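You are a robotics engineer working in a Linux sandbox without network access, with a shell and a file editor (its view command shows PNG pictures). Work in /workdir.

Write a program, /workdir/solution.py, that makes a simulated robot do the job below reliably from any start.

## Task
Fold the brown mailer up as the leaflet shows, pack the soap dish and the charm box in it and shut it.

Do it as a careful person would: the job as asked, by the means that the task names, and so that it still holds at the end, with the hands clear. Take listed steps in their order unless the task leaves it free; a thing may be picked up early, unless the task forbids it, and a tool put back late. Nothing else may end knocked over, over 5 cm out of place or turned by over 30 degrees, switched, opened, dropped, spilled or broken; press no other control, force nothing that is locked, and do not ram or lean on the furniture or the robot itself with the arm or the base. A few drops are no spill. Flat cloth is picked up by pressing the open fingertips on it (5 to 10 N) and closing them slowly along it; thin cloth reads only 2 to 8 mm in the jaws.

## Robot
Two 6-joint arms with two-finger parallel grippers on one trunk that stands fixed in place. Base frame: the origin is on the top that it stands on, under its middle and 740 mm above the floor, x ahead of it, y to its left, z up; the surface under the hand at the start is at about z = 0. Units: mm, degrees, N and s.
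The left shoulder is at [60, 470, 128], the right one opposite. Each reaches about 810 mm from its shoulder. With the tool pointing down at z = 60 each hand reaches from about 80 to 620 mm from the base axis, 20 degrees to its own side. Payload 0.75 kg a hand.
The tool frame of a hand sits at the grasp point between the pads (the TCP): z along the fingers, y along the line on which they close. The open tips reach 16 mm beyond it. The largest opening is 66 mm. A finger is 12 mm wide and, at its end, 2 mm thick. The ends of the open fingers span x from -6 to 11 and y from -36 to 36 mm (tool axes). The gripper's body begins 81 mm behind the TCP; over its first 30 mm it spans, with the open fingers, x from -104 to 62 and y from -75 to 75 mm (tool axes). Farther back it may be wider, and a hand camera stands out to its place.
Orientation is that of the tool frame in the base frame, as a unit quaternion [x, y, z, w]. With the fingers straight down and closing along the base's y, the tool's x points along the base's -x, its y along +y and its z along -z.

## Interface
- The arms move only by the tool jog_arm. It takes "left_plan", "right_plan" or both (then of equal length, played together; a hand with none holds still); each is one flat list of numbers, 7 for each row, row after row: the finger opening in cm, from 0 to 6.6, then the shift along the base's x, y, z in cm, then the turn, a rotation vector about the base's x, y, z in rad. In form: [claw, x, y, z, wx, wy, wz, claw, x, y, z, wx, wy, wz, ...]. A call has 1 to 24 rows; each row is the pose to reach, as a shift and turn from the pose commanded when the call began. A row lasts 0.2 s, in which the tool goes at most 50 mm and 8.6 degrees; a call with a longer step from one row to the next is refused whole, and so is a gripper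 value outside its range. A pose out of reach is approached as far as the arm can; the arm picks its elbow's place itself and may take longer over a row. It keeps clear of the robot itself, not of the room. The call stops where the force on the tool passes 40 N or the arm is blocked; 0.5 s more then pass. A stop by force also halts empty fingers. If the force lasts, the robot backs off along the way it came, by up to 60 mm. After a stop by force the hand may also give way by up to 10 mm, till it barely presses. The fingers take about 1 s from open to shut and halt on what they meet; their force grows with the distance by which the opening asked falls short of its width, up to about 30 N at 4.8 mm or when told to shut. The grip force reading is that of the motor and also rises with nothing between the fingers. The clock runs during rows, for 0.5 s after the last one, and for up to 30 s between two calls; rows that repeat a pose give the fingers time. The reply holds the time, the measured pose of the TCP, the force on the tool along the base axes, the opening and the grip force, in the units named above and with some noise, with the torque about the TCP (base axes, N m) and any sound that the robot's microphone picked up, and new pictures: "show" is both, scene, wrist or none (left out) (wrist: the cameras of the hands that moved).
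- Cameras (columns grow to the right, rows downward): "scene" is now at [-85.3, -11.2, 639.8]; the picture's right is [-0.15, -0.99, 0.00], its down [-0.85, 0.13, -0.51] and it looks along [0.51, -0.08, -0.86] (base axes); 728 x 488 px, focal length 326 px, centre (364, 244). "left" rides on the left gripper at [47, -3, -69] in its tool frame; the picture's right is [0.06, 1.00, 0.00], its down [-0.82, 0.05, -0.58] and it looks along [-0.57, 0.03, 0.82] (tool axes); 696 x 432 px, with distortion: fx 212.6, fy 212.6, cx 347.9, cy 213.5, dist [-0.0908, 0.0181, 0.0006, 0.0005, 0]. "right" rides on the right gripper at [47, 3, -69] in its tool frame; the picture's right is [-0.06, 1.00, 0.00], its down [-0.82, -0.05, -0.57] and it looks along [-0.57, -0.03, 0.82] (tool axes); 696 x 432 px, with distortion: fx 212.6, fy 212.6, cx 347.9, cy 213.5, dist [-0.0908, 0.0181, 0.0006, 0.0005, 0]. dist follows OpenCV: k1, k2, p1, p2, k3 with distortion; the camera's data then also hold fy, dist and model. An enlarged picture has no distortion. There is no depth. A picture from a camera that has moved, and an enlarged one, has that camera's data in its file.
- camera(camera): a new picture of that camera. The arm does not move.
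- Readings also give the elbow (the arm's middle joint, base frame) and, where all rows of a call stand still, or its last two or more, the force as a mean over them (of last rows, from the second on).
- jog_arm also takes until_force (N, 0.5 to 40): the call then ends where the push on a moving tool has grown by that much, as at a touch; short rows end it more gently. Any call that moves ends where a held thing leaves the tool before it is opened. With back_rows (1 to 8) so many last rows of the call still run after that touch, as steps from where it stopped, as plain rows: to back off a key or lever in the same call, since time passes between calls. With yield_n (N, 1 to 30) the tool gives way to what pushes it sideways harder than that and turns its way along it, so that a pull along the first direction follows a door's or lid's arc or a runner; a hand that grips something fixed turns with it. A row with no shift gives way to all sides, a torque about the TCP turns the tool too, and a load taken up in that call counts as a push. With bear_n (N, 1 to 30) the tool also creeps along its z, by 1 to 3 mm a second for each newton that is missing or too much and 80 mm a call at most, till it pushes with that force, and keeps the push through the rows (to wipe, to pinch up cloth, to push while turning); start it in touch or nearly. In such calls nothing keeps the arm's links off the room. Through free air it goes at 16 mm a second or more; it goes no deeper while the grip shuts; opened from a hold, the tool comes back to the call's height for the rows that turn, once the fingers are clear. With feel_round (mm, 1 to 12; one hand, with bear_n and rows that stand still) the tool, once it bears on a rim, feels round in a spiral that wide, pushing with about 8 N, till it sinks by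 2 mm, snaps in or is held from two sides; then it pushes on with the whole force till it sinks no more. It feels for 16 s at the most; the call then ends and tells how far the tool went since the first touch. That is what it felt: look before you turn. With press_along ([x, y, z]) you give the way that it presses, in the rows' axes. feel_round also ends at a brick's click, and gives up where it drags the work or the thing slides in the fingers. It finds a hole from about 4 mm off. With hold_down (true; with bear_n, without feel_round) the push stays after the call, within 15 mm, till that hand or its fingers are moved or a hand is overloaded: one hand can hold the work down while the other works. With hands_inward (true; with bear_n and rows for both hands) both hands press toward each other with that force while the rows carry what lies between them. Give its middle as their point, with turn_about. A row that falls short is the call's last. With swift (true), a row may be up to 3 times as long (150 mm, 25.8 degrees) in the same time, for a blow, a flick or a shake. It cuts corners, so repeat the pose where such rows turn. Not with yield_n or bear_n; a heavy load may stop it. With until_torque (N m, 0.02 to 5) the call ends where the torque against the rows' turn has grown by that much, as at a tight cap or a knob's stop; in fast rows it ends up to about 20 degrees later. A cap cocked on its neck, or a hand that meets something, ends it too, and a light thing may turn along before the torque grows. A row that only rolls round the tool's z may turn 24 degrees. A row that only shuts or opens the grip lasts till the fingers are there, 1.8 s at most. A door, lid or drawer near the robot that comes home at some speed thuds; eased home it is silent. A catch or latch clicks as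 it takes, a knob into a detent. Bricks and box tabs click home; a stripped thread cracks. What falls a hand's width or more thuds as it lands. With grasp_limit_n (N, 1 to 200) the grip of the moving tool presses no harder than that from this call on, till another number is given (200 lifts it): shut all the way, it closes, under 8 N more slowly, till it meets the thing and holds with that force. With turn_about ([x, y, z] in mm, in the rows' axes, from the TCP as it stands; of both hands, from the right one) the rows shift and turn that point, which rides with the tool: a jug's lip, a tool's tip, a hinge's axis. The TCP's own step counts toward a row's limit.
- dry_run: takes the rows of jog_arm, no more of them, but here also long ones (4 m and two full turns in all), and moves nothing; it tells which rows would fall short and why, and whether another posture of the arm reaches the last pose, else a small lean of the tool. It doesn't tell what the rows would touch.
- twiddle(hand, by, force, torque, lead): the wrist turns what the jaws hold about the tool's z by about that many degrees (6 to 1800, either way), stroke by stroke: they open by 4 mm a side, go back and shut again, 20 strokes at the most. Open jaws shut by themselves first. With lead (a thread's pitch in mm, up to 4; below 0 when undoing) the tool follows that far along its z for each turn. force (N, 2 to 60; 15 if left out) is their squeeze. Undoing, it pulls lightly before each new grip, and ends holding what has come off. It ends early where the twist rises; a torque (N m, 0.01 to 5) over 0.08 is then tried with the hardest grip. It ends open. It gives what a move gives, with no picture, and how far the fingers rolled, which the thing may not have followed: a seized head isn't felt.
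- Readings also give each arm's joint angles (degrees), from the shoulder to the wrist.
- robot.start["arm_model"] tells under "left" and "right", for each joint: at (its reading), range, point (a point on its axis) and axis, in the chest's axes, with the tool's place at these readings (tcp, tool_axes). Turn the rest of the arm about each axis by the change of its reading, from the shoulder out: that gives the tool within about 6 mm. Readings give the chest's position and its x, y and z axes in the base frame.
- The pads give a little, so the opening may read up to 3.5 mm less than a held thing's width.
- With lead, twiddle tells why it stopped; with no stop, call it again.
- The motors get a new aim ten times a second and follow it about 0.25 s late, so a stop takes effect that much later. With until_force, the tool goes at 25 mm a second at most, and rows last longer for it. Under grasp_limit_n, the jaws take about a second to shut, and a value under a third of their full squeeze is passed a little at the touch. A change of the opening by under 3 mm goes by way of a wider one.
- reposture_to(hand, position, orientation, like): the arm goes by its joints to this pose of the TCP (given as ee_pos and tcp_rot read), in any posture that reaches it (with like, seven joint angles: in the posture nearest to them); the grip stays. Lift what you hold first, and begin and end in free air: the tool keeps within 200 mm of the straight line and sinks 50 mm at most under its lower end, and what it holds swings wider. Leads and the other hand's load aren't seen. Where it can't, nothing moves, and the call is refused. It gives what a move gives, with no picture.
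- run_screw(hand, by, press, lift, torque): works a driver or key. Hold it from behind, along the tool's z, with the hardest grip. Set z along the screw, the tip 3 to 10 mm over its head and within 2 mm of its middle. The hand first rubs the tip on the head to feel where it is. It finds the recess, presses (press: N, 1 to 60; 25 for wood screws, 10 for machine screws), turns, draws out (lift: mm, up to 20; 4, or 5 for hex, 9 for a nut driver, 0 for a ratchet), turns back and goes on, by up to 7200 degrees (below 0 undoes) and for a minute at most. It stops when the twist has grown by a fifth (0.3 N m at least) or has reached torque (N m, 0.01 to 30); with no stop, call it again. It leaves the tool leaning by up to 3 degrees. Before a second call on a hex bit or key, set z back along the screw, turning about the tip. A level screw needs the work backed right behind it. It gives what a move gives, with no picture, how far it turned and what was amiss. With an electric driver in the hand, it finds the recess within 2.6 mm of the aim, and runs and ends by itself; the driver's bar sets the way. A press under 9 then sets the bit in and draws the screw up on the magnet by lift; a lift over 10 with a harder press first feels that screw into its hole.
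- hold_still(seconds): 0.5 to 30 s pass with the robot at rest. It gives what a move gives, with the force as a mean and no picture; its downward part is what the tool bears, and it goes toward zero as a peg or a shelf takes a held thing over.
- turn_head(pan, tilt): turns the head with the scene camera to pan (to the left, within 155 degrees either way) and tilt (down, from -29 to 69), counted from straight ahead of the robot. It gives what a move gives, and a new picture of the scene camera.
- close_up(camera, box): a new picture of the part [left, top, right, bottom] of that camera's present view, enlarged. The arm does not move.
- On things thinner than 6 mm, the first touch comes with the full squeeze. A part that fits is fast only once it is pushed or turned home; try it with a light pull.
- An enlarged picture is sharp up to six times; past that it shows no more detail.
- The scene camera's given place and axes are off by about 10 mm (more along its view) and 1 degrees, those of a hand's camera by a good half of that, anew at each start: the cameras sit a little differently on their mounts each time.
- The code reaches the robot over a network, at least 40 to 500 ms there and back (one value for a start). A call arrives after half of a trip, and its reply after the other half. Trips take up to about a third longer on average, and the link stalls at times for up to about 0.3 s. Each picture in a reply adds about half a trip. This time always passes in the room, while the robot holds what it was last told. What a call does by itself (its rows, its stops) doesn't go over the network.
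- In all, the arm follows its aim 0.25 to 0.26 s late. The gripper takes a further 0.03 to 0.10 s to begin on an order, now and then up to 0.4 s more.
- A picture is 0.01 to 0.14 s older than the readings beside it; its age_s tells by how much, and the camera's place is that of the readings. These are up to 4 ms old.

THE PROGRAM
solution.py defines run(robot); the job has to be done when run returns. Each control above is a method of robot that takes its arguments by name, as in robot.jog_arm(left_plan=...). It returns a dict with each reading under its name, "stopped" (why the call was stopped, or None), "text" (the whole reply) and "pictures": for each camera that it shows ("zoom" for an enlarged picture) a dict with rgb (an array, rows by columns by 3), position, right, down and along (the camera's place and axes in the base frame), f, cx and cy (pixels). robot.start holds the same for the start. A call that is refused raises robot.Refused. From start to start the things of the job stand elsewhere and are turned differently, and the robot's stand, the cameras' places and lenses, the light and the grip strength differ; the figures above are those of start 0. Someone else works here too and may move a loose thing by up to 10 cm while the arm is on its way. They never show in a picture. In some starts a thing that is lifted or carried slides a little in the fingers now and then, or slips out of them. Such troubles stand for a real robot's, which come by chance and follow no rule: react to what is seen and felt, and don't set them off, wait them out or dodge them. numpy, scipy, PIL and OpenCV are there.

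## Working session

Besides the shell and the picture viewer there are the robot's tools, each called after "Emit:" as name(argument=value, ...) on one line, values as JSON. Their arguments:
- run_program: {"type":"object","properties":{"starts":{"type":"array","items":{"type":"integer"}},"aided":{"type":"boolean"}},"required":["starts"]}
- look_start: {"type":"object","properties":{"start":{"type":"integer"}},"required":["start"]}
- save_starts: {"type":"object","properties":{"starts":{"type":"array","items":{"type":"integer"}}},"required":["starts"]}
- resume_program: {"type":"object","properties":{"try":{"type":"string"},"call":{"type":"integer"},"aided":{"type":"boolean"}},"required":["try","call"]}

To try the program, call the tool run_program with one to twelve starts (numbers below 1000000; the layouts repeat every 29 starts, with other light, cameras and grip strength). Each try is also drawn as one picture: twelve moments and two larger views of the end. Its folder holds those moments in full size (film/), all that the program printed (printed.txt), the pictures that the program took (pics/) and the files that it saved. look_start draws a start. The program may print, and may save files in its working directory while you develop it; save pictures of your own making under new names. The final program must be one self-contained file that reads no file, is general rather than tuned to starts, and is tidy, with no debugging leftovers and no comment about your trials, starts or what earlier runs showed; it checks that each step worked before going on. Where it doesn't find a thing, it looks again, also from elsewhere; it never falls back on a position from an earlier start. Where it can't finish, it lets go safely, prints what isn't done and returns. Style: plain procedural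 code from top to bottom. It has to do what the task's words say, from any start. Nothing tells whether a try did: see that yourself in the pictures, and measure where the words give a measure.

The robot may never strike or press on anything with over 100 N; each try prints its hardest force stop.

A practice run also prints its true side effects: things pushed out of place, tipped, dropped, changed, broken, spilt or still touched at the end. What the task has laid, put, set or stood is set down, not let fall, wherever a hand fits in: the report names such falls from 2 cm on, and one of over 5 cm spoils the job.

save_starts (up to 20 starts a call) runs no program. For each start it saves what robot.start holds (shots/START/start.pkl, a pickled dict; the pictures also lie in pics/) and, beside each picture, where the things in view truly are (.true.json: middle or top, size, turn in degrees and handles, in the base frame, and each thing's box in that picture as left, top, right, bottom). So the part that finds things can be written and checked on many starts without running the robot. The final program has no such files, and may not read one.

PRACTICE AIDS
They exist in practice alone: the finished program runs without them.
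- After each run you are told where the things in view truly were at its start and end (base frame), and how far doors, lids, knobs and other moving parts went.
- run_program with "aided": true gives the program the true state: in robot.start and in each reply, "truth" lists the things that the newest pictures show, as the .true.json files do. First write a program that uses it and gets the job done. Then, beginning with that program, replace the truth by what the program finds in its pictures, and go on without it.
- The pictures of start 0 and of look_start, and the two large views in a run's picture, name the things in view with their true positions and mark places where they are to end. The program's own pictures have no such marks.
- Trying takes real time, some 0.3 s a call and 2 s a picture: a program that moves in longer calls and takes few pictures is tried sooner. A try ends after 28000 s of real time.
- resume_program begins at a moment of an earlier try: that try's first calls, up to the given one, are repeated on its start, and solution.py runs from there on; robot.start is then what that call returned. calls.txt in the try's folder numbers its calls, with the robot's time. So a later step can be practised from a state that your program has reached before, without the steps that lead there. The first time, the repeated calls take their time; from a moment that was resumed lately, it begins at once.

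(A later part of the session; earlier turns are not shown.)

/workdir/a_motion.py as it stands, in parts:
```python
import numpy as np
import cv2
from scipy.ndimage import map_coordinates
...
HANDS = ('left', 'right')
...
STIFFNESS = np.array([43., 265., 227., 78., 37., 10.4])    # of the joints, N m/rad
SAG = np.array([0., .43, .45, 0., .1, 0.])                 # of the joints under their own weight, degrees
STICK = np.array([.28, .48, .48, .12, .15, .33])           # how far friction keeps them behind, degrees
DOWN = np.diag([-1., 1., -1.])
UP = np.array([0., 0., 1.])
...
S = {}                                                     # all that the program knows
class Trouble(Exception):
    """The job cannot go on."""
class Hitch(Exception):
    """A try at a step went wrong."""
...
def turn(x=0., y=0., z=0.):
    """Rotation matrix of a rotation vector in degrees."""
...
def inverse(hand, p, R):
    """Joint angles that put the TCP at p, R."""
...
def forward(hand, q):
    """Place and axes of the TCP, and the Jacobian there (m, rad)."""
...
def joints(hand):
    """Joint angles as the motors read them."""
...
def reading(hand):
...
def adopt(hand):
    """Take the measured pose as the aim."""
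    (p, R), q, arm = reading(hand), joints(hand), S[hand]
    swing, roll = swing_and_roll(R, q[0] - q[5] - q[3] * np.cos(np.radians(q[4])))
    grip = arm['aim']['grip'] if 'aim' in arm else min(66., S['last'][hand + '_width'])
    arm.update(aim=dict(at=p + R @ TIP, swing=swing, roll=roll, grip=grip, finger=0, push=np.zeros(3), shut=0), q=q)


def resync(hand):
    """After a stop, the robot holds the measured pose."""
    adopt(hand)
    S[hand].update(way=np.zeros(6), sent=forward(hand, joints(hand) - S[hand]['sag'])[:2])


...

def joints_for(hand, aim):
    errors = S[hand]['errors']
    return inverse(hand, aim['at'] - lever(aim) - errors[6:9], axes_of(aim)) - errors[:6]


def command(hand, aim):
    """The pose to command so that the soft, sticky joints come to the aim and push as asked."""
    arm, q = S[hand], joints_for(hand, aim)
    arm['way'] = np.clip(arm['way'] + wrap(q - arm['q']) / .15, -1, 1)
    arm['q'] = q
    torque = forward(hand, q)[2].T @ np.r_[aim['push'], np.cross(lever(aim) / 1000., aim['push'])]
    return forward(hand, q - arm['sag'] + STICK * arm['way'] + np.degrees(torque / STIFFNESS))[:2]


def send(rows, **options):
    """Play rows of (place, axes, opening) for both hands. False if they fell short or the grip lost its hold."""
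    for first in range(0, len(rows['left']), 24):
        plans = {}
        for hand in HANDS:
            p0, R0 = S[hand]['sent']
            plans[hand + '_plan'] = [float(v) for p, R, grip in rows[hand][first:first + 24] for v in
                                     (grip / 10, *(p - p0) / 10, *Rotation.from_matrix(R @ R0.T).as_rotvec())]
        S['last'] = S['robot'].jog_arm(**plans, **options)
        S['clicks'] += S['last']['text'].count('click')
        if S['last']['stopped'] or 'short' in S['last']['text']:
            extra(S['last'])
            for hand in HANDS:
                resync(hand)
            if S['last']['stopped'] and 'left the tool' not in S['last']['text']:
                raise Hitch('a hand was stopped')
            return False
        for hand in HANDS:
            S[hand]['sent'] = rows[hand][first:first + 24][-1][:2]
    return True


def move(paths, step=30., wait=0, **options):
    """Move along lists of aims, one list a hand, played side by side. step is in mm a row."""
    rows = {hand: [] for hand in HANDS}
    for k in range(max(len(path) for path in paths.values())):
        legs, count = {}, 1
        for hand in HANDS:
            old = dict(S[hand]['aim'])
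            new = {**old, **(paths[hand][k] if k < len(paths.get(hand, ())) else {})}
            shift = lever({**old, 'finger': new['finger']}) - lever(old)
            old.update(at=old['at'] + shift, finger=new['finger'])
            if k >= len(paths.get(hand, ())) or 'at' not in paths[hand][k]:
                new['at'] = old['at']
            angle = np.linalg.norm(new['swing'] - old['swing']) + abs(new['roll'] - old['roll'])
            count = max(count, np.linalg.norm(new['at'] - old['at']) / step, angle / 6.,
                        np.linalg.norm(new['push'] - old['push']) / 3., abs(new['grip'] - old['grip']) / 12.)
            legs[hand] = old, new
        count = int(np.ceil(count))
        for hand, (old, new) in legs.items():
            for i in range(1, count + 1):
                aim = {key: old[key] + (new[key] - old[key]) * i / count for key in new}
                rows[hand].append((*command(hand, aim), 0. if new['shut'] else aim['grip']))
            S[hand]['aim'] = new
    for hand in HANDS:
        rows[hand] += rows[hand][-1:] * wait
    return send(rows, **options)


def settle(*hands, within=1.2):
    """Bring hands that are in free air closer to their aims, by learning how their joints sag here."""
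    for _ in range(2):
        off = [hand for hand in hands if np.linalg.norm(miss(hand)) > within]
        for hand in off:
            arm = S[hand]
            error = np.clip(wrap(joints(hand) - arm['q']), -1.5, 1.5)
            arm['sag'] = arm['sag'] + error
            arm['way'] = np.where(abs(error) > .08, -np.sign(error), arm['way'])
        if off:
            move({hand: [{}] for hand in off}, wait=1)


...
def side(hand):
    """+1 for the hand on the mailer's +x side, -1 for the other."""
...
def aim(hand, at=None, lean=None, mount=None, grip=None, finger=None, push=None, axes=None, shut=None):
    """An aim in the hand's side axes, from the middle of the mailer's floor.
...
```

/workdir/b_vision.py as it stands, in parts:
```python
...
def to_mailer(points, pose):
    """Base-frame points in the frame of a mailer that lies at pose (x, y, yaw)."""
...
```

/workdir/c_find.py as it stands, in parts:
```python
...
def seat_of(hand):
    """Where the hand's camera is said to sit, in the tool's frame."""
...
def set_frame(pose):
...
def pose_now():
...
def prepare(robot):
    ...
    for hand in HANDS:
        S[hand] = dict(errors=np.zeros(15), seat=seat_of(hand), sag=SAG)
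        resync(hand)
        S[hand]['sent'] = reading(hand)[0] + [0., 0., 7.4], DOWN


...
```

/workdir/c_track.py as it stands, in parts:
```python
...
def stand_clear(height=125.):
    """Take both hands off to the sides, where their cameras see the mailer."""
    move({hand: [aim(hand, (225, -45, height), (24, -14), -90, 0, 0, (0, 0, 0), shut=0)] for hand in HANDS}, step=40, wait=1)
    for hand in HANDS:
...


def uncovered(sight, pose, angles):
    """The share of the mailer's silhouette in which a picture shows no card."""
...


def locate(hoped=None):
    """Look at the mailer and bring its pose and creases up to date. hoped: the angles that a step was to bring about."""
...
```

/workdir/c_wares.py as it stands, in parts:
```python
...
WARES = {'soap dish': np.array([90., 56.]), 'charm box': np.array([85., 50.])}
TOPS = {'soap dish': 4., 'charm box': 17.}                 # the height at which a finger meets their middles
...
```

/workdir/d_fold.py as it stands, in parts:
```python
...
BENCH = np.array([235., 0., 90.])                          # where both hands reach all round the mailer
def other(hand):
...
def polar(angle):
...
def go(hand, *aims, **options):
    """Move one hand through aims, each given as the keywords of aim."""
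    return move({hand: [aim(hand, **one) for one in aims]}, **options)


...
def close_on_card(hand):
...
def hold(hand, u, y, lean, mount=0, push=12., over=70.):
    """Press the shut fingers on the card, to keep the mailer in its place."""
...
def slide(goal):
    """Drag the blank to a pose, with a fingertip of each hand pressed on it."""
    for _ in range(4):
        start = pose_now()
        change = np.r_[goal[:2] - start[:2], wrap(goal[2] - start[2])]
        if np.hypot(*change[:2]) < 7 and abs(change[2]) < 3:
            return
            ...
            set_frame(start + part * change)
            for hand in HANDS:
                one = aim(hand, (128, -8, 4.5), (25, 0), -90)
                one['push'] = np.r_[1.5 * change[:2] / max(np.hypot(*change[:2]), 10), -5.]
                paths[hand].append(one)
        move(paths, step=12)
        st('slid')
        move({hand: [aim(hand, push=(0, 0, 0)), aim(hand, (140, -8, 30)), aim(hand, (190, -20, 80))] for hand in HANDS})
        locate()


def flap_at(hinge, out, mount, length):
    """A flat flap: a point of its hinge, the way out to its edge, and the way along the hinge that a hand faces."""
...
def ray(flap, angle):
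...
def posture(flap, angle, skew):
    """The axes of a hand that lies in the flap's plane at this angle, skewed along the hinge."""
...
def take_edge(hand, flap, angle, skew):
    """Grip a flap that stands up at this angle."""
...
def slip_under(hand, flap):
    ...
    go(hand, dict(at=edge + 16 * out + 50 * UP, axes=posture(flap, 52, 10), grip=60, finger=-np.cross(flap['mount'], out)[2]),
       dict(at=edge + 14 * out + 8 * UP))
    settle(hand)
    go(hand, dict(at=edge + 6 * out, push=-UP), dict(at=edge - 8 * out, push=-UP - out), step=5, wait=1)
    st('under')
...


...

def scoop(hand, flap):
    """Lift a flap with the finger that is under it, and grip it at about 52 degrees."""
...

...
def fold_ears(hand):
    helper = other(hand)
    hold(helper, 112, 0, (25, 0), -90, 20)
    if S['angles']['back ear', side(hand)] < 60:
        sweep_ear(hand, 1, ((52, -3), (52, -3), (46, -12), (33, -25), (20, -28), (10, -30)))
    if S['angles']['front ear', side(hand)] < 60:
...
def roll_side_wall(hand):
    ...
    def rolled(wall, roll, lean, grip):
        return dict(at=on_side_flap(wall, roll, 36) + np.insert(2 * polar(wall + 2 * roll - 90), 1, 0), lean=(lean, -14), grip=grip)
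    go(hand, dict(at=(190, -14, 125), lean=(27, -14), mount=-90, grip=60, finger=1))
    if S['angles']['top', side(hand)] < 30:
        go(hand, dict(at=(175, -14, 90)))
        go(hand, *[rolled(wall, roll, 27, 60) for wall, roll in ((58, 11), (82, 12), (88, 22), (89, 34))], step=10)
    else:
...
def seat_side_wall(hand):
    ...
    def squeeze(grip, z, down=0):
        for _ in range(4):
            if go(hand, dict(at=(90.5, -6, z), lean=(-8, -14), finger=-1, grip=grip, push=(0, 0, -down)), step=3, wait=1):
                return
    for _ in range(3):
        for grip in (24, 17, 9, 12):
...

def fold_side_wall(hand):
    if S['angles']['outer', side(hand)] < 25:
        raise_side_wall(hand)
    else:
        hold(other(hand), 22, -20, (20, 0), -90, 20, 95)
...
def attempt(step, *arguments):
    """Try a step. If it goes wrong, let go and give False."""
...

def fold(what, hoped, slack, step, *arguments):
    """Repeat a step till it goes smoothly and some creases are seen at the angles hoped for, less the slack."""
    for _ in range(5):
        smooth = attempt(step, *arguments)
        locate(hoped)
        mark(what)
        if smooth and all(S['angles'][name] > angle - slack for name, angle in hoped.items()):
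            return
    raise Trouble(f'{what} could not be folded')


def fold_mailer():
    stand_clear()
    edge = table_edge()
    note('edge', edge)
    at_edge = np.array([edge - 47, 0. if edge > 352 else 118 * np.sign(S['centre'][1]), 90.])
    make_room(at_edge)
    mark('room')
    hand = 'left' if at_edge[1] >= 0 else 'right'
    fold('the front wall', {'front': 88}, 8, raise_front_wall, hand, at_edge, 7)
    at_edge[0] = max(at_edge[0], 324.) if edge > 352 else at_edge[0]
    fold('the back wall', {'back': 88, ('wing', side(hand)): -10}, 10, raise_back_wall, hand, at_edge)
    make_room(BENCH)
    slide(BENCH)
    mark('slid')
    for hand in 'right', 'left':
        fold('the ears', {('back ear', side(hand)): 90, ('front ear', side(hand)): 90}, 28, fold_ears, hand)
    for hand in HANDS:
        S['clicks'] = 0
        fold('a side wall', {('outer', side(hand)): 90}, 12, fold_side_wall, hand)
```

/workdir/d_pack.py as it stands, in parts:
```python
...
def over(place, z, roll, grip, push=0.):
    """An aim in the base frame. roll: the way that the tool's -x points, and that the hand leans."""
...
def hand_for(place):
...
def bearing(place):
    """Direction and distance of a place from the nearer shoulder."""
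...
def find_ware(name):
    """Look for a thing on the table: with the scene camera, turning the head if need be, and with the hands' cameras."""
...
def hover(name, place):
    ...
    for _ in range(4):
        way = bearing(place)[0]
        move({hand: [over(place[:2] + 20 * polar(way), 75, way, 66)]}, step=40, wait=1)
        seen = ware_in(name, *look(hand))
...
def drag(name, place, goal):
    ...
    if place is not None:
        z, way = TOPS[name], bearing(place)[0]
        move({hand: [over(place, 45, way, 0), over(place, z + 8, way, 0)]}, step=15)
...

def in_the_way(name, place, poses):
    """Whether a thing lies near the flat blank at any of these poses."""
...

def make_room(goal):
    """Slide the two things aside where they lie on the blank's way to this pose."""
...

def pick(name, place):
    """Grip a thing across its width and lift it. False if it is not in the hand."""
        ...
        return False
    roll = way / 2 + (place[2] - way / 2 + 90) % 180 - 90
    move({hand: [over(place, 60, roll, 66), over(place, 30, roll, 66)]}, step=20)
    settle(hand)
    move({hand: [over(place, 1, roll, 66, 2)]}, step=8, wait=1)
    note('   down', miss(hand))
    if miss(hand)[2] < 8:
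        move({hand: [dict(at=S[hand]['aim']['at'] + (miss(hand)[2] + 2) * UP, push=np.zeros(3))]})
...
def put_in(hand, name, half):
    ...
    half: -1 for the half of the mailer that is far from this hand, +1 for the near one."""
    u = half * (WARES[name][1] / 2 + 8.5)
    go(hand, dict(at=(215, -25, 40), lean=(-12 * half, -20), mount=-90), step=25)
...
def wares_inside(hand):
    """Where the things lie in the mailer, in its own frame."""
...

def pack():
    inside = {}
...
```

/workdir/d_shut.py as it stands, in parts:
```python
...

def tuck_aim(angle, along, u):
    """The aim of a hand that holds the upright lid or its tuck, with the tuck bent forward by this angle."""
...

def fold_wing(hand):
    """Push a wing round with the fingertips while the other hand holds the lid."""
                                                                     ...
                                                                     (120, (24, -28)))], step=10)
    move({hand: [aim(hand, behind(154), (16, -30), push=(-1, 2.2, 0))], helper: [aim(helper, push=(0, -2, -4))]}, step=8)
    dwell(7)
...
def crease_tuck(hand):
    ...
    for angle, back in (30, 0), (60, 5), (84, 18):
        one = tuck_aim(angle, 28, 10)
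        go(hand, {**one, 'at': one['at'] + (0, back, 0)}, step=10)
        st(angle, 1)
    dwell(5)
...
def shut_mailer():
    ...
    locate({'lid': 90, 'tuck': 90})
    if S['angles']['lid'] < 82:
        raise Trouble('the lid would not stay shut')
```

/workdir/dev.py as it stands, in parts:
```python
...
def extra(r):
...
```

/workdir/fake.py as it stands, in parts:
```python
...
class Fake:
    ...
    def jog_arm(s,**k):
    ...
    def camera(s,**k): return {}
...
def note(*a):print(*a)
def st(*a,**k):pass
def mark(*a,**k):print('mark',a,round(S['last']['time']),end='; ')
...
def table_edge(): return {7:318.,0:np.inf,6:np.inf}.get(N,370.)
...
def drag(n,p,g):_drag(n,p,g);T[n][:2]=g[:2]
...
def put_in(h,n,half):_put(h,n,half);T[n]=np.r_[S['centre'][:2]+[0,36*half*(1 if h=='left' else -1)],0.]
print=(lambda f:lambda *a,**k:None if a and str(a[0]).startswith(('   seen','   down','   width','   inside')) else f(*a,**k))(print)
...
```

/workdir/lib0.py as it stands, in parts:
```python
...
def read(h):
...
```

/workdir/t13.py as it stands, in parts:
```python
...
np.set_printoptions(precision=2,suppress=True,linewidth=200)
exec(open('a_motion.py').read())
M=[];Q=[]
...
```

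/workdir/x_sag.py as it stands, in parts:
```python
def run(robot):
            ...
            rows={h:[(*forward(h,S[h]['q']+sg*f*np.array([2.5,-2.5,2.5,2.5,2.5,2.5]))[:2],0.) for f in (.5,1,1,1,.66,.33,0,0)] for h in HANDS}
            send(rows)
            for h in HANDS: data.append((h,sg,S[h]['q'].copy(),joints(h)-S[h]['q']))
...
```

```bash
cd /workdir && mkdir -p old/c10 && cp [a-d]_*.py old/c10/ && python3 - <<'E'
import re
def sub(f,a,b):
    s=open(f).read();assert s.count(a)==1,(f,a,s.count(a));open(f,'w').write(s.replace(a,b))
def between(f,a,b,new):
    s=open(f).read();i=s.index(a);j=s.index(b,i) if b else len(s);open(f,'w').write(s[:i]+new+s[j:])
f='a_motion.py'
sub(f,"import numpy as np\n","import re\n\nimport numpy as np\n")
sub(f,"SAG = np.array([0., .43, .45, 0., .1, 0.])                 # of the joints under their own weight, degrees\n","WEIGHT = 9.5                                               # as much of a hand's weight as its motors leave uncarried\n")
sub(f,"STICK = np.array([.28, .48, .48, .12, .15, .33])           # how far friction keeps them behind, degrees","STICK = np.array([.26, .48, .45, .15, .15, .27])           # how far friction keeps the joints behind, degrees")
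between(f,"def resync(hand):","def joints_for",'''def sag(hand, q):
    """How far the joints give way under the hand's weight."""
    _, R, J = forward(hand, q)
    return np.degrees(J.T @ np.r_[-UP, np.cross(.165 * R[:, 2], UP)] * WEIGHT / STIFFNESS) + S[hand]['bias']


def resync(hand):
    """After a stop, the robot holds the measured pose: reckon which command that takes."""
    q = joints(hand)
    S[hand].update(sent=forward(hand, q - sag(hand, q))[:2], anchored=False)


def anchor(hand):
    """In free air, make the pose that the robot holds exactly the one that the rows are counted from."""
    p, R = S[hand]['sent']
    try:
        S['last'] = S['robot'].reposture_to(hand=hand, position=p.tolist(), orientation=Rotation.from_matrix(R).as_quat().tolist(),
                                            like=S['last'][hand + '_joint angles'])
        S[hand]['anchored'] = True
    except S['robot'].Refused:
        print(f'The {hand} arm goes on by its readings.')


''')
sub(f,"q - arm['sag'] + STICK","q - sag(hand, q) + STICK")
between(f,"def send(rows","def move(",'''def plan_of(hand, rows, lead_in):
    """Rows of (place, axes, opening) as the robot takes them, after so many rows that lead up to the first."""
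    p0, R0 = S[hand]['sent']
    plan = np.array([[grip / 10, *(p - p0) / 10, *Rotation.from_matrix(R @ R0.T).as_rotvec()] for p, R, grip in rows])
    ahead = [plan[0] * ([1] + 6 * [(k + 1) / (lead_in + 1)]) for k in range(lead_in)]
    return np.vstack(ahead + [plan]).ravel().tolist()


def send(rows):
    """Play rows for both hands. A call that ends because something has slid out of the fingers is taken up again."""
    lead_in = slips = 0
    while rows['left']:
        count = 24 - lead_in
        reply = S['last'] = S['robot'].jog_arm(**{hand + '_plan': plan_of(hand, rows[hand][:count], lead_in) for hand in HANDS})
        S['clicks'] += reply['text'].count('click')
        if reply['stopped'] or 'short' in reply['text']:
            extra(reply)
            slip = re.search(r'in row (\\d+)[^\\n]*left the tool', reply['text'])
            for hand in HANDS:
                resync(hand)
            if not slip or slips > 5:
                for hand in HANDS:
                    adopt(hand)
                if reply['stopped']:
                    raise Hitch('a hand was stopped')
                return
            count, lead_in, slips = max(int(slip[1]) - lead_in - 1, 0), 3, slips + 1
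        else:
            lead_in = 0
            for hand in HANDS:
                S[hand]['sent'] = rows[hand][:count][-1][:2]
        rows = {hand: rows[hand][count:] for hand in HANDS}


''')
sub(f,"def move(paths, step=30., wait=0, **options):","def move(paths, step=30., wait=0):")
sub(f,"    return send(rows, **options)","    send(rows)")
sub(f,"arm['sag'] = arm['sag'] + error","arm['bias'] = arm['bias'] + error")
sub(f,"finger=0, push=np.zeros(3), shut=0), q=q)","finger=0, push=np.zeros(3), shut=0), q=q,\n               way=np.zeros(6))")
f='c_find.py'
sub(f,"""seat=seat_of(hand), sag=SAG)
        resync(hand)
        S[hand]['sent'] = reading(hand)[0] + [0., 0., 7.4], DOWN
""","""seat=seat_of(hand), bias=np.zeros(6))
        adopt(hand)
        resync(hand)
        anchor(hand)
""")
f='c_track.py'
between(f,"    move({hand: [aim(hand, (225, -45, height)","def uncovered",'''    for hand in HANDS:
        S[hand]['bias'] = np.zeros(6)
    move({hand: [aim(hand, (225, -45, height), (24, -14), -90, 0, 0, (0, 0, 0), shut=0)] for hand in HANDS}, step=40, wait=1)
    for hand in HANDS:
        if not S[hand]['anchored']:
            anchor(hand)


''')
f='d_fold.py'
sub(f,"    return move({hand: [aim(hand, **one)","    move({hand: [aim(hand, **one)")
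sub(f,"""       dict(at=edge + 14 * out + 8 * UP))
    settle(hand)
    go(hand, dict(at=edge + 6 * out, push=-UP),""","""       dict(at=edge + 14 * out + 24 * UP))
    go(hand, dict(at=edge + 14 * out + 9 * UP), step=6)
    settle(hand)
    go(hand, dict(at=edge + 6 * out, push=-UP),""")
sub(f,"dict(at=(190, -14, 125), lean=(27, -14), mount=-90, grip=60, finger=1))","dict(at=(212, -14, 125), lean=(27, -14), mount=-90, grip=60, finger=1))")
sub(f,"""        go(hand, dict(at=(175, -14, 90)))
        go(hand, *[rolled(wall, roll, 27, 60) for wall, roll in ((58, 11),""","""        go(hand, dict(at=(205, -14, 72)))
        go(hand, *[rolled(wall, roll, 27, 60) for wall, roll in ((44, 5), (58, 11),""")
sub(f,"""        for _ in range(4):
            if go(hand, dict(at=(90.5, -6, z), lean=(-8, -14), finger=-1, grip=grip, push=(0, 0, -down)), step=3, wait=1):
                return
""","""        go(hand, dict(at=(90.5, -6, z), lean=(-8, -14), finger=-1, grip=grip, push=(0, 0, -down)), step=3, wait=1)

""")
sub(f,"def scoop(hand, flap):",'''def fetch(slack=1.):
    """Draw the mailer back to the bench by its front wall, if it has strayed."""
    start, wall = pose_now(), flap_at((35, -56.5), (0, -1), (-1, 0), 59.5)
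    if np.hypot(*(BENCH - start)[:2]) < 22 * slack and abs(BENCH[2] - start[2]) < 7 * slack:
        return
    hand, path = hand_for(S['centre'] + turn(z=S['yaw']) @ (0, -56.5, 0)), []
    at, axes = wall['root'] + 35.5 * ray(wall, S['angles']['front']), posture(wall, S['angles']['front'], -20)
    take_edge(hand, wall, S['angles']['front'], -20)
    for part in (.25, .5, .75, 1.):
        set_frame(start + part * (BENCH - start))
        path.append(aim(hand, at, axes=axes))
    move({hand: path}, step=10, wait=1)
    go(hand, dict(grip=30), dict(at=at + 55 * UP), step=15)
    st('fetched')
    locate()


def scoop(hand, flap):''')
sub(f,"""    helper = other(hand)
    hold(helper, 112, 0,""","""    helper = other(hand)
    make_room(BENCH)
    fetch()
    hold(helper, 112, 0,""")
sub(f,"""def fold_side_wall(hand):
""","""def fold_side_wall(hand):
    make_room(BENCH)
    fetch()
""")
between(f,"def fold(what",None,'''def fold(what, hoped, slack, step, *arguments):
    """Repeat a step till it goes smoothly and some creases are seen at the angles hoped for, less the slack."""
    for _ in range(5):
        smooth = attempt(step, *arguments)
        locate(hoped)
        mark(what)
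        if smooth and all(S['angles'][name] > angle - slack for name, angle in hoped.items()):
            return
    raise Trouble(f'{what} could not be folded')


def bring_to_bench():
    make_room(BENCH)
    slide(BENCH)


def fold_mailer():
    stand_clear()
    edge = table_edge()
    note('edge', edge)
    at_edge = np.array([edge - 47, 0. if edge > 352 else 118 * np.sign(S['centre'][1]), 90.])
    fold('the way', {}, 0, make_room, at_edge, BENCH)
    hand = 'left' if at_edge[1] >= 0 else 'right'
    fold('the front wall', {'front': 88}, 8, raise_front_wall, hand, at_edge, 7)
    at_edge[0] = max(at_edge[0], 324.) if edge > 352 else at_edge[0]
    fold('the back wall', {'back': 88, ('wing', side(hand)): -10}, 10, raise_back_wall, hand, at_edge)
    fold('slid', {}, 0, bring_to_bench)
    for hand in 'right', 'left':
        fold('the ears', {('back ear', side(hand)): 90, ('front ear', side(hand)): 90}, 28, fold_ears, hand)
    for hand in HANDS:
        S['clicks'] = 0
        fold('a side wall', {('outer', side(hand)): 90}, 12, fold_side_wall, hand)
''')
f='d_pack.py'
sub(f,"""        way = bearing(place)[0]
        move({hand: [over(place[:2] + 20 * polar(way), 75, way, 66)]}, step=40, wait=1)""","""        way = bearing(place)[0] / 2
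        move({hand: [over(place[:2] + 20 * polar(way), 75, way, 66)]}, step=40, wait=1)""")
between(f,"        z, way = TOPS[name]","def in_the_way",'''        z, first, last = TOPS[name], bearing(place)[0] / 2, bearing(goal)[0] / 2
        move({hand: [over(place, 45, first, 0), over(place, z + 12, first, 0)]}, step=15)
        move({hand: [over(place, z, first, 0, 4)]}, step=5)
        st('drag')
        move({hand: [over(goal, z, last, 0, 4)]}, step=12)
        move({hand: [over(goal, z + 8, last, 0), over(goal, 90, last, 0)]}, step=20)


''')
between(f,"def make_room(goal):","def pick(",'''def make_room(*goals):
    """Slide the two things aside where they lie on the blank's way to these poses."""
    poses = np.vstack([np.linspace(a, b, 9)[1:] for a, b in zip((pose_now(), *goals), goals)])[1:]
    for name in WARES:
        for _ in range(3):
            place = find_ware(name)
            if not in_the_way(name, place, poses):
                break
            way = np.sign(place[1])
            drag(name, place, np.array([250., way * (350 + max(way * goal[1] for goal in goals))]))
            stand_clear()


''')
sub(f,"""    roll = way / 2 + (place[2] - way / 2 + 90) % 180 - 90
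""","""    roll = way / 2 + (place[2] - way / 2 + 90) % 180 - 90
    u, y, _ = to_mailer(np.r_[place[:2] + 120 * polar(roll), 0.], pose_now())
    if abs(u) < 175 and abs(y - 15) < 115:
        drag(name, place, np.array([250., 340 * np.sign(place[1])]))
        return False
""")
sub(f,"u = half * (WARES[name][1] / 2 + 8.5)","u = half * (61 - WARES[name][1] / 2)")
between(f,"def pack():",None,'''def pack_ware(name, inside):
    fetch()
    place = find_ware(name)
    hand = hand_for(place)
    if pick(name, place):
        put_in(hand, name, 1 if any(there[0] * side(hand) < 0 for there in inside.values()) else -1)
        inside.update(wares_inside(hand))
    else:
        move({hand: [dict(grip=66., shut=0), dict(at=S[hand]['aim']['at'] + 50 * UP)]})


def pack():
    inside = {}
    for name in WARES:
        for _ in range(7):
            attempt(pack_ware, name, inside)
            locate()
            mark('packed')
            if name in inside:
                break
        else:
            raise Trouble(f'the {name} could not be put into the mailer')
''')
f='d_shut.py'
between(f,"def tuck_aim","def fold_wing",'''def tuck_aim(angle, along, u, back=0):
    """The aim of a hand that holds the upright lid or its tuck, with the tuck bent forward by this angle."""
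    tuck = flap_at((0, 0), (0, -1), (-1, 0), 53.)
    return dict(at=np.array([u, 61. + back, 170.]) + along * ray(tuck, 90 - angle), axes=posture(tuck, 90 - angle, -25), finger=0)


def take_lid(hand, along, u):
    """Grip the upright lid from above, that far over the tuck's crease."""
    go(hand, dict(at=(200, 0, 240), lean=(25, 0), mount=0, grip=64, finger=0), tuck_aim(0, 75, u + 40, 12), step=40)
    settle(hand, within=3)
    go(hand, tuck_aim(0, 35, u + 20, 12), dict(**tuck_aim(0, along, u), grip=32), step=15)
    settle(hand)
    close_on_card(hand)


''')
sub(f,"""    helper = other(hand)
    take_lid(helper, -14, -5)""","""    helper = other(hand)
    fetch(1.6)
    take_lid(helper, -14, -5)""")
sub(f,"push=(-1, 2.2, 0))], helper: [aim(helper, push=(0, -2, -4))]","push=(-.7, 1.45, 0))], helper: [aim(helper, push=(0, -1.3, -4))]")
sub(f,"""        one = tuck_aim(angle, 28, 10)
        go(hand, {**one, 'at': one['at'] + (0, back, 0)}, step=10)
""","""        go(hand, tuck_aim(angle, 28, 10, back), step=10)
""")
sub(f,"S['angles']['lid'] < 82","S['angles']['lid'] < 86")
E
cat fake.py; python3 mk.py && python3 fake.py 2>&1 | tail -20
```

```text
# offline check of a whole dev build (joint limits, crashes): python3 fake.py [layout]
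import sys,pickle,json,glob
N=int(sys.argv[1]) if sys.argv[1:] else 16
src=open('solution.py').read();exec(compile(src,'solution.py','exec'))
T=json.load(open(glob.glob(f'shots/{N}/pics/*scene.true.json')[0]));T={x['name']:np.array([*x['centre'][:2],x['yaw']],float) for x in (T if isinstance(T,list) else T['things']) if 'centre' in x and 'yaw' in x}
class Fake:
    Refused=Exception
    def __init__(s): s.start=pickle.load(open(f'shots/{N}/start.pkl','rb'));s.t=0
    def jog_arm(s,**k):
        r=dict(S['last']);r['stopped']=None;r['text']='click click';r['time']=r['time']+len(k['left_plan'])/35+.8
        for h in HANDS:
            rows=np.reshape(k[h+'_plan'],(-1,7));assert len(rows)<=24 and 0<=rows[:,0].min() and rows[:,0].max()<=6.6,rows[:,0]
            d=np.diff(np.vstack([np.zeros(7),rows]),axis=0)
            Rs=Rotation.from_rotvec(np.vstack([np.zeros(3),rows[:,4:]]));an=np.degrees((Rs[1:]*Rs[:-1].inv()).magnitude()).max()
            if np.linalg.norm(d[:,1:4],axis=1).max()>4.8 or an>8.3: note('LONG',h,np.linalg.norm(d[:,1:4],axis=1).max(),an)
            row=rows[-1];p0,R0=S[h]['sent'];p=p0+row[1:4]*10;R=Rotation.from_rotvec(row[4:]).as_matrix()@R0
            q=inverse(h,p,R)+S[h]['sag']-STICK*S[h]['way'];p,R,_=forward(h,q)
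            r[h+'_ee_pos']=p;r[h+'_tcp_rot']=Rotation.from_matrix(R).as_quat();r[h+'_width']=max(2,S[h]['aim']['grip'])
        return r
    def camera(s,**k): return {}
    def turn_head(s,**k): return {}
def note(*a):print(*a)
def st(*a,**k):pass
def mark(*a,**k):print('mark',a,round(S['last']['time']),end='; ')
def A(*a):return ''
def settle(*a,**k):pass
def dwell(t):S['last']['time']+=t
def fingertip(h):return side_axes(h).T@(S[h]['aim']['at']-S['centre'])
def locate(hoped=None): stand_clear();S['angles'].update(hoped or {})
def look(c):return None,None
def ware_in(n,*a):return T[n].copy()
def survey():
    set_frame((210.,0,90));move({h:[aim(h,(115,0,60),(40,0),0,66,0)] for h in HANDS});set_frame(T['brown mailer'])
def table_edge(): return {7:318.,0:np.inf,6:np.inf}.get(N,370.)
_drag=drag
def drag(n,p,g):_drag(n,p,g);T[n][:2]=g[:2]
_put=put_in
def put_in(h,n,half):_put(h,n,half);T[n]=np.r_[S['centre'][:2]+[0,36*half*(1 if h=='left' else -1)],0.]
print=(lambda f:lambda *a,**k:None if a and str(a[0]).startswith(('   seen','   down','   width','   inside')) else f(*a,**k))(print)
run(Fake());print('time',S['last']['time'])
    ~~~^^^^^^^^
  File "solution.py", line 1509, in run
    survey()
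    ~~~~~~^^
  File "/workdir/fake.py", line 33, in survey
    set_frame((210.,0,90));move({h:[aim(h,(115,0,60),(40,0),0,66,0)] for h in HANDS});set_frame(T['brown mailer'])
                           ~~~~^^^^^^^^^^^^^^^^^^^^^^^^^^^^^^^^^^^^^^^^^^^^^^^^^^^^^^
  File "solution.py", line 208, in move
    send(rows)
    ~~~~^^^^^^
  File "solution.py", line 163, in send
    reply = S['last'] = S['robot'].jog_arm(**{hand + '_plan': plan_of(hand, rows[hand][:count], lead_in) for hand in HANDS})
                        ~~~~~~~~~~~~~~~~~~^^^^^^^^^^^^^^^^^^^^^^^^^^^^^^^^^^^^^^^^^^^^^^^^^^^^^^^^^^^^^^^^^^^^^^^^^^^^^^^^^^
  File "solution.py", line 1532, in f
    return getattr(s.r,k)(**kw)
           ~~~~~~~~~~~~~~^^^^^^
  File "/workdir/fake.py", line 17, in jog_arm
    q=inverse(h,p,R)+S[h]['sag']-STICK*S[h]['way'];p,R,_=forward(h,q)
                     ~~~~^^^^^^^
KeyError: 'sag'
```

```bash
cd /workdir && python3 - <<'E'
s=open('fake.py').read()
s=s.replace("q=inverse(h,p,R)+S[h]['sag']-STICK*S[h]['way']","q=inverse(h,p,R);q=q+sag(h,q)-STICK*S[h]['way']").replace("    def camera(s","    def reposture_to(s,**k): return S['last']\n    def camera(s")
open('fake.py','w').write(s)
E
for n in 16 7 11; do python3 fake.py $n 2>&1 | tail -20 | cut -c1-600; done
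```

```text
mark ('surveyed',) 5; edge 370.0
mark ('the way',) 11; mark ('front gripped',) 46; mark ('the front wall',) 76; mark ('gripped',) 118; mark ('the back wall',) 162; mark ('slid',) 172; mark ('the ears',) 224; mark ('the ears',) 275; mark ('side up',) 317; mark ('deep',) 349; mark ('a side wall',) 359; mark ('side up',) 402; mark ('deep',) 433; mark ('a side wall',) 444; mark ('packed',) 475; mark ('packed',) 503; mark ('a wing of the lid',) 539; mark ('a wing of the lid',) 576; mark ('creased',) 603; mark ('bent',) 613; mark ('entered',) 622; The mailer is folded, packed and shut.
time 649.5999999999991
mark ('surveyed',) 5; edge 318.0
mark ('the way',) 25; mark ('front gripped',) 61; mark ('the front wall',) 90; mark ('gripped',) 133; mark ('the back wall',) 177; mark ('slid',) 188; mark ('the ears',) 239; mark ('the ears',) 290; mark ('side up',) 333; mark ('deep',) 364; mark ('a side wall',) 375; mark ('side up',) 417; mark ('deep',) 449; mark ('a side wall',) 459; mark ('packed',) 492; mark ('packed',) 511; mark ('packed',) 543; mark ('a wing of the lid',) 579; mark ('a wing of the lid',) 615; mark ('creased',) 643; mark ('bent',) 652; mark ('entered',) 662; The mailer is folded, packed and shut.
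time 689.1999999999987
mark ('surveyed',) 5; edge 370.0
mark ('the way',) 25; mark ('front gripped',) 62; mark ('the front wall',) 91; mark ('gripped',) 134; mark ('the back wall',) 178; mark ('slid',) 188; mark ('the ears',) 239; mark ('the ears',) 290; mark ('side up',) 333; mark ('deep',) 364; mark ('a side wall',) 375; mark ('side up',) 417; mark ('deep',) 449; mark ('a side wall',) 459; mark ('packed',) 488; mark ('packed',) 516; mark ('a wing of the lid',) 552; mark ('a wing of the lid',) 588; mark ('creased',) 616; mark ('bent',) 625; mark ('entered',) 635; The mailer is folded, packed and shut.
time 662.199999999999
```

Emit:
run_program(starts=[9,24,26,27,28,40,12,47,49,50], aided=true)

```text
start 9: the program ran to its end; ended at 896 s after 427 calls; force stops 1, the hardest at 40 N; side effects: none; picture: runs/088_start9/film.png
truly, at the start (base frame, mm): brown mailer middle [181.0, -19.0, 2.0], turned 80.0 degrees; soap dish middle [117.0, 319.0, 9.0], turned -145.0 degrees; brown mailer inside top [177.0, -18.0, 3.0], turned 80.0 degrees; charm box middle [290.0, -229.0, 9.0], turned 122.0 degrees; brown mailer left front ear middle [245.0, -142.0, 2.0], turned to -0.0 degrees (shut 90.0, open 0.0); brown mailer front wall middle [265.0, -34.0, 2.0], turned to 0.0 degrees (shut 90.0, open 0.0); brown mailer right front ear middle [283.0, 74.0, 2.0], turned to -0.0 degrees (shut 90.0, open 0.0); brown mailer right inner wall middle [213.0, 161.0, 2.0], turned to 0.0 degrees (shut 90.0, open 0.0); brown mailer right wall top middle [207.0, 130.0, 2.0], turned to 0.0 degrees (shut 90.0, open 0.0); brown mailer right outer wall middle [201.0, 97.0, 2.0], turned to -0.0 degrees (shut 90.0, open 0.0); brown mailer left outer wall middle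 [160.0, -135.0, 2.0], turned to -0.0 degrees (shut 90.0, open 0.0); brown mailer left wall top middle [155.0, -168.0, 2.0], turned to 0.0 degrees (shut 90.0, open 0.0); brown mailer left inner wall middle [149.0, -199.0, 2.0], turned to 0.0 degrees (shut 90.0, open 0.0); brown mailer right back ear middle [117.0, 104.0, 2.0], turned to 0.0 degrees (shut 90.0, open 0.0); brown mailer left back ear middle [78.0, -112.0, 2.0], turned to 0.0 degrees (shut 90.0, open 0.0); brown mailer back wall middle [96.0, -4.0, 2.0], turned to -0.0 degrees (shut 90.0, open 0.0)
truly, at the end (base frame, mm): brown mailer middle [229.0, 6.0, 2.0], turned 90.0 degrees; brown mailer left wall top middle [229.0, -79.0, 61.0], turned to 82.2 degrees (shut 90.0, open 0.0); brown mailer right wall top middle [229.0, 91.0, 61.0], turned to 82.5 degrees (shut 90.0, open 0.0); brown mailer left outer wall middle [229.0, -83.0, 31.0], turned to 89.6 degrees (shut 90.0, open 0.0); brown mailer right outer wall middle [229.0, 94.0, 31.0], turned to 89.6 degrees (shut 90.0, open 0.0); brown mailer left inner wall middle [229.0, -75.0, 32.0], turned to 97.1 degrees (shut 90.0, open 0.0); brown mailer right inner wall middle [229.0, 87.0, 32.0], turned to 96.8 degrees (shut 90.0, open 0.0); brown mailer right lid wing middle [229.0, 81.0, 37.0], turned to 94.3 degrees (shut 90.0, open 0.0); brown mailer left lid wing middle [229.0, -67.0, 37.0], turned to 100.3 degrees (shut 90.0, open 0.0); brown mailer lid middle [229.0, 6.0, 58.0], turned to 91.1 degrees (shut 90.0, open 0.0); brown mailer front wall middle [286.0, 6.0, 31.0], turned to 89.1 degrees (shut 90.0, open 0.0); brown mailer back wall middle [173.0, 6.0, 31.0], turned to 91.3 degrees (shut 90.0, open 0.0)
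truly, parts that move: brown mailer left front ear turns from 90 (shut) to 0 (open) degrees: -0 at the start, -33.2 to 151.6 on the way, 89.5 at the end; brown mailer front wall turns from 90 (shut) to 0 (open) degrees: 0 at the start, 0 to 149.9 on the way, 89.1 at the end; brown mailer right front ear turns from 90 (shut) to 0 (open) degrees: -0 at the start, -33.2 to 151.8 on the way, 89.5 at the end; brown mailer right inner wall turns from 90 (shut) to 0 (open) degrees: 0 at the start, 0 to 109.9 on the way, 96.8 at the end; brown mailer right wall top turns from 90 (shut) to 0 (open) degrees: 0 at the start, 0 to 98 on the way, 82.5 at the end; brown mailer right outer wall turns from 90 (shut) to 0 (open) degrees: -0 at the start, -0 to 90.5 on the way, 89.6 at the end; brown mailer left outer wall turns from 90 (shut) to 0 (open) degrees: -0 at the start, -0 to 90.4 on the way, 89.6 at the end; brown mailer left wall top turns from 90 (shut) to 0 (open) degrees: 0 at the start, 0 to 92.9 on the way, 82.2 at the end
The mailer is folded, packed and shut.

start 24: the program ran to its end; ended at 897 s after 512 calls; force stops 2, the hardest at 40 N; side effects: none; picture: runs/088_start24/film.png
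truly, at the start (base frame, mm): brown mailer middle [176.0, -54.0, 2.0], turned 60.0 degrees; soap dish middle [216.0, 256.0, 9.0], turned -120.0 degrees; brown mailer inside top [172.0, -52.0, 3.0], turned 60.0 degrees; charm box middle [260.0, -348.0, 9.0], turned 125.0 degrees; brown mailer right front ear middle [304.0, -1.0, 2.0], turned to -0.0 degrees (shut 90.0, open 0.0); brown mailer right wall top middle [251.0, 77.0, 2.0], turned to 0.0 degrees (shut 90.0, open 0.0); brown mailer right inner wall middle [267.0, 105.0, 2.0], turned to 0.0 degrees (shut 90.0, open 0.0); brown mailer right outer wall middle [234.0, 49.0, 2.0], turned to -0.0 degrees (shut 90.0, open 0.0); brown mailer front wall middle [250.0, -96.0, 2.0], turned to 0.0 degrees (shut 90.0, open 0.0); brown mailer right back ear middle [157.0, 84.0, 2.0], turned to 0.0 degrees (shut 90.0, open 0.0); brown mailer back wall middle [101.0, -10.0, 2.0], turned to -0.0 degrees (shut 90.0, open 0.0); brown mailer left front ear middle [194.0, -191.0, 2.0], turned to -0.0 degrees (shut 90.0, open 0.0); brown mailer right lid wing middle [76.0, 118.0, 2.0], turned to 0.0 degrees (shut 90.0, open 0.0); brown mailer left outer wall middle [117.0, -156.0, 2.0], turned to -0.0 degrees (shut 90.0, open 0.0); brown mailer left wall top middle [100.0, -184.0, 2.0], turned to 0.0 degrees (shut 90.0, open 0.0); brown mailer left inner wall middle [84.0, -212.0, 2.0], turned to 0.0 degrees (shut 90.0, open 0.0)
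truly, at the end (base frame, mm): brown mailer middle [229.0, 14.0, 2.0], turned 77.0 degrees; soap dish middle [217.0, -18.0, 12.0], turned 169.0 degrees; charm box middle [231.0, 54.0, 12.0], turned 164.0 degrees; brown mailer right lid wing middle [240.0, 86.0, 79.0], turned to 101.1 degrees (shut 90.0, open 0.0); brown mailer right wall top middle [249.0, 97.0, 61.0], turned to 83.0 degrees (shut 90.0, open 0.0); brown mailer right outer wall middle [250.0, 100.0, 31.0], turned to 89.6 degrees (shut 90.0, open 0.0); brown mailer right inner wall middle [248.0, 93.0, 32.0], turned to 96.2 degrees (shut 90.0, open 0.0); brown mailer right back ear middle [215.0, 105.0, 32.0], turned to 89.5 degrees (shut 90.0, open 0.0); brown mailer left wall top middle [209.0, -69.0, 61.0], turned to 80.8 degrees (shut 90.0, open 0.0); brown mailer left lid wing middle [206.0, -57.0, 78.0], turned to 96.5 degrees (shut 90.0, open 0.0); brown mailer tuck flap middle [276.0, 3.0, 126.0], turned to 43.9 degrees (shut 90.0, open 0.0); brown mailer left outer wall middle [208.0, -72.0, 31.0], turned to 89.6 degrees (shut 90.0, open 0.0); brown mailer left inner wall middle [210.0, -65.0, 33.0], turned to 98.5 degrees (shut 90.0, open 0.0); brown mailer lid middle [210.0, 19.0, 95.0], turned to 57.2 degrees (shut 90.0, open 0.0); brown mailer front wall middle [283.0, 1.0, 31.0], turned to 91.0 degrees (shut 90.0, open 0.0); brown mailer back wall middle [171.0, 28.0, 31.0], turned to 84.0 degrees (shut 90.0, open 0.0)
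truly, parts that move: brown mailer right front ear turns from 90 (shut) to 0 (open) degrees: -0 at the start, -30.2 to 152.1 on the way, 89.5 at the end; brown mailer right wall top turns from 90 (shut) to 0 (open) degrees: 0 at the start, 0 to 98 on the way, 83 at the end; brown mailer right inner wall turns from 90 (shut) to 0 (open) degrees: 0 at the start, 0 to 104.5 on the way, 96.2 at the end; brown mailer right outer wall turns from 90 (shut) to 0 (open) degrees: -0 at the start, -0.1 to 90.5 on the way, 89.6 at the end; brown mailer front wall turns from 90 (shut) to 0 (open) degrees: 0 at the start, 0 to 149.2 on the way, 91 at the end; brown mailer right back ear turns from 90 (shut) to 0 (open) degrees: 0 at the start, -27.8 to 146.2 on the way, 89.5 at the end; brown mailer back wall turns from 90 (shut) to 0 (open) degrees: -0 at the start, -0.1 to 148.2 on the way, 84 at the end; brown mailer left front ear turns from 90 (shut) to 0 (open) degrees: -0 at the start, -30.2 to 151.2 on the way, 89.5 at the end
The job is not done: the lid would not stay shut.

start 26: the program ran to its end; ended at 746 s after 419 calls; force stops 0; side effects: none; picture: runs/088_start26/film.png
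truly, at the start (base frame, mm): brown mailer middle [196.0, 3.0, 2.0], turned 111.0 degrees; soap dish middle [124.0, 313.0, 9.0], turned 103.0 degrees; brown mailer inside top [192.0, 2.0, 3.0], turned 111.0 degrees; charm box middle [134.0, -302.0, 9.0], turned 129.0 degrees; brown mailer left inner wall middle [261.0, -168.0, 2.0], turned to 0.0 degrees (shut 90.0, open 0.0); brown mailer left wall top middle [249.0, -138.0, 2.0], turned to 0.0 degrees (shut 90.0, open 0.0); brown mailer left front ear middle [314.0, -70.0, 2.0], turned to -0.0 degrees (shut 90.0, open 0.0); brown mailer left outer wall middle [238.0, -107.0, 2.0], turned to -0.0 degrees (shut 90.0, open 0.0); brown mailer right front ear middle [236.0, 136.0, 2.0], turned to -0.0 degrees (shut 90.0, open 0.0); brown mailer front wall middle [276.0, 33.0, 2.0], turned to 0.0 degrees (shut 90.0, open 0.0); brown mailer left back ear middle [156.0, -130.0, 2.0], turned to 0.0 degrees (shut 90.0, open 0.0); brown mailer right outer wall middle [154.0, 113.0, 2.0], turned to -0.0 degrees (shut 90.0, open 0.0); brown mailer right wall top middle [143.0, 144.0, 2.0], turned to 0.0 degrees (shut 90.0, open 0.0); brown mailer right inner wall middle [131.0, 174.0, 2.0], turned to 0.0 degrees (shut 90.0, open 0.0); brown mailer back wall middle [115.0, -27.0, 2.0], turned to -0.0 degrees (shut 90.0, open 0.0); brown mailer left lid wing middle [71.0, -150.0, 2.0], turned to 0.0 degrees (shut 90.0, open 0.0)
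truly, at the end (base frame, mm): brown mailer middle [223.0, 13.0, 2.0], turned 80.0 degrees; soap dish middle [217.0, -14.0, 12.0], turned 174.0 degrees; charm box middle [221.0, 46.0, 12.0], turned 168.0 degrees; brown mailer right lid wing middle [234.0, 87.0, 76.0], turned to 94.6 degrees (shut 90.0, open 0.0); brown mailer right wall top middle [238.0, 97.0, 61.0], turned to 83.3 degrees (shut 90.0, open 0.0); brown mailer right outer wall middle [238.0, 100.0, 31.0], turned to 89.5 degrees (shut 90.0, open 0.0); brown mailer right inner wall middle [237.0, 93.0, 32.0], turned to 96.0 degrees (shut 90.0, open 0.0); brown mailer left wall top middle [208.0, -71.0, 61.0], turned to 81.3 degrees (shut 90.0, open 0.0); brown mailer left lid wing middle [208.0, -58.0, 76.0], turned to 100.7 degrees (shut 90.0, open 0.0); brown mailer left front ear middle [239.0, -76.0, 30.0], turned to 89.5 degrees (shut 90.0, open 0.0); brown mailer tuck flap middle [276.0, 4.0, 132.0], turned to 20.6 degrees (shut 90.0, open 0.0); brown mailer left outer wall middle [207.0, -74.0, 31.0], turned to 89.6 degrees (shut 90.0, open 0.0); brown mailer left inner wall middle [209.0, -67.0, 33.0], turned to 98.0 degrees (shut 90.0, open 0.0); brown mailer lid middle [207.0, 16.0, 93.0], turned to 57.3 degrees (shut 90.0, open 0.0); brown mailer front wall middle [278.0, 3.0, 31.0], turned to 90.4 degrees (shut 90.0, open 0.0); brown mailer back wall middle [165.0, 23.0, 31.0], turned to 86.6 degrees (shut 90.0, open 0.0)
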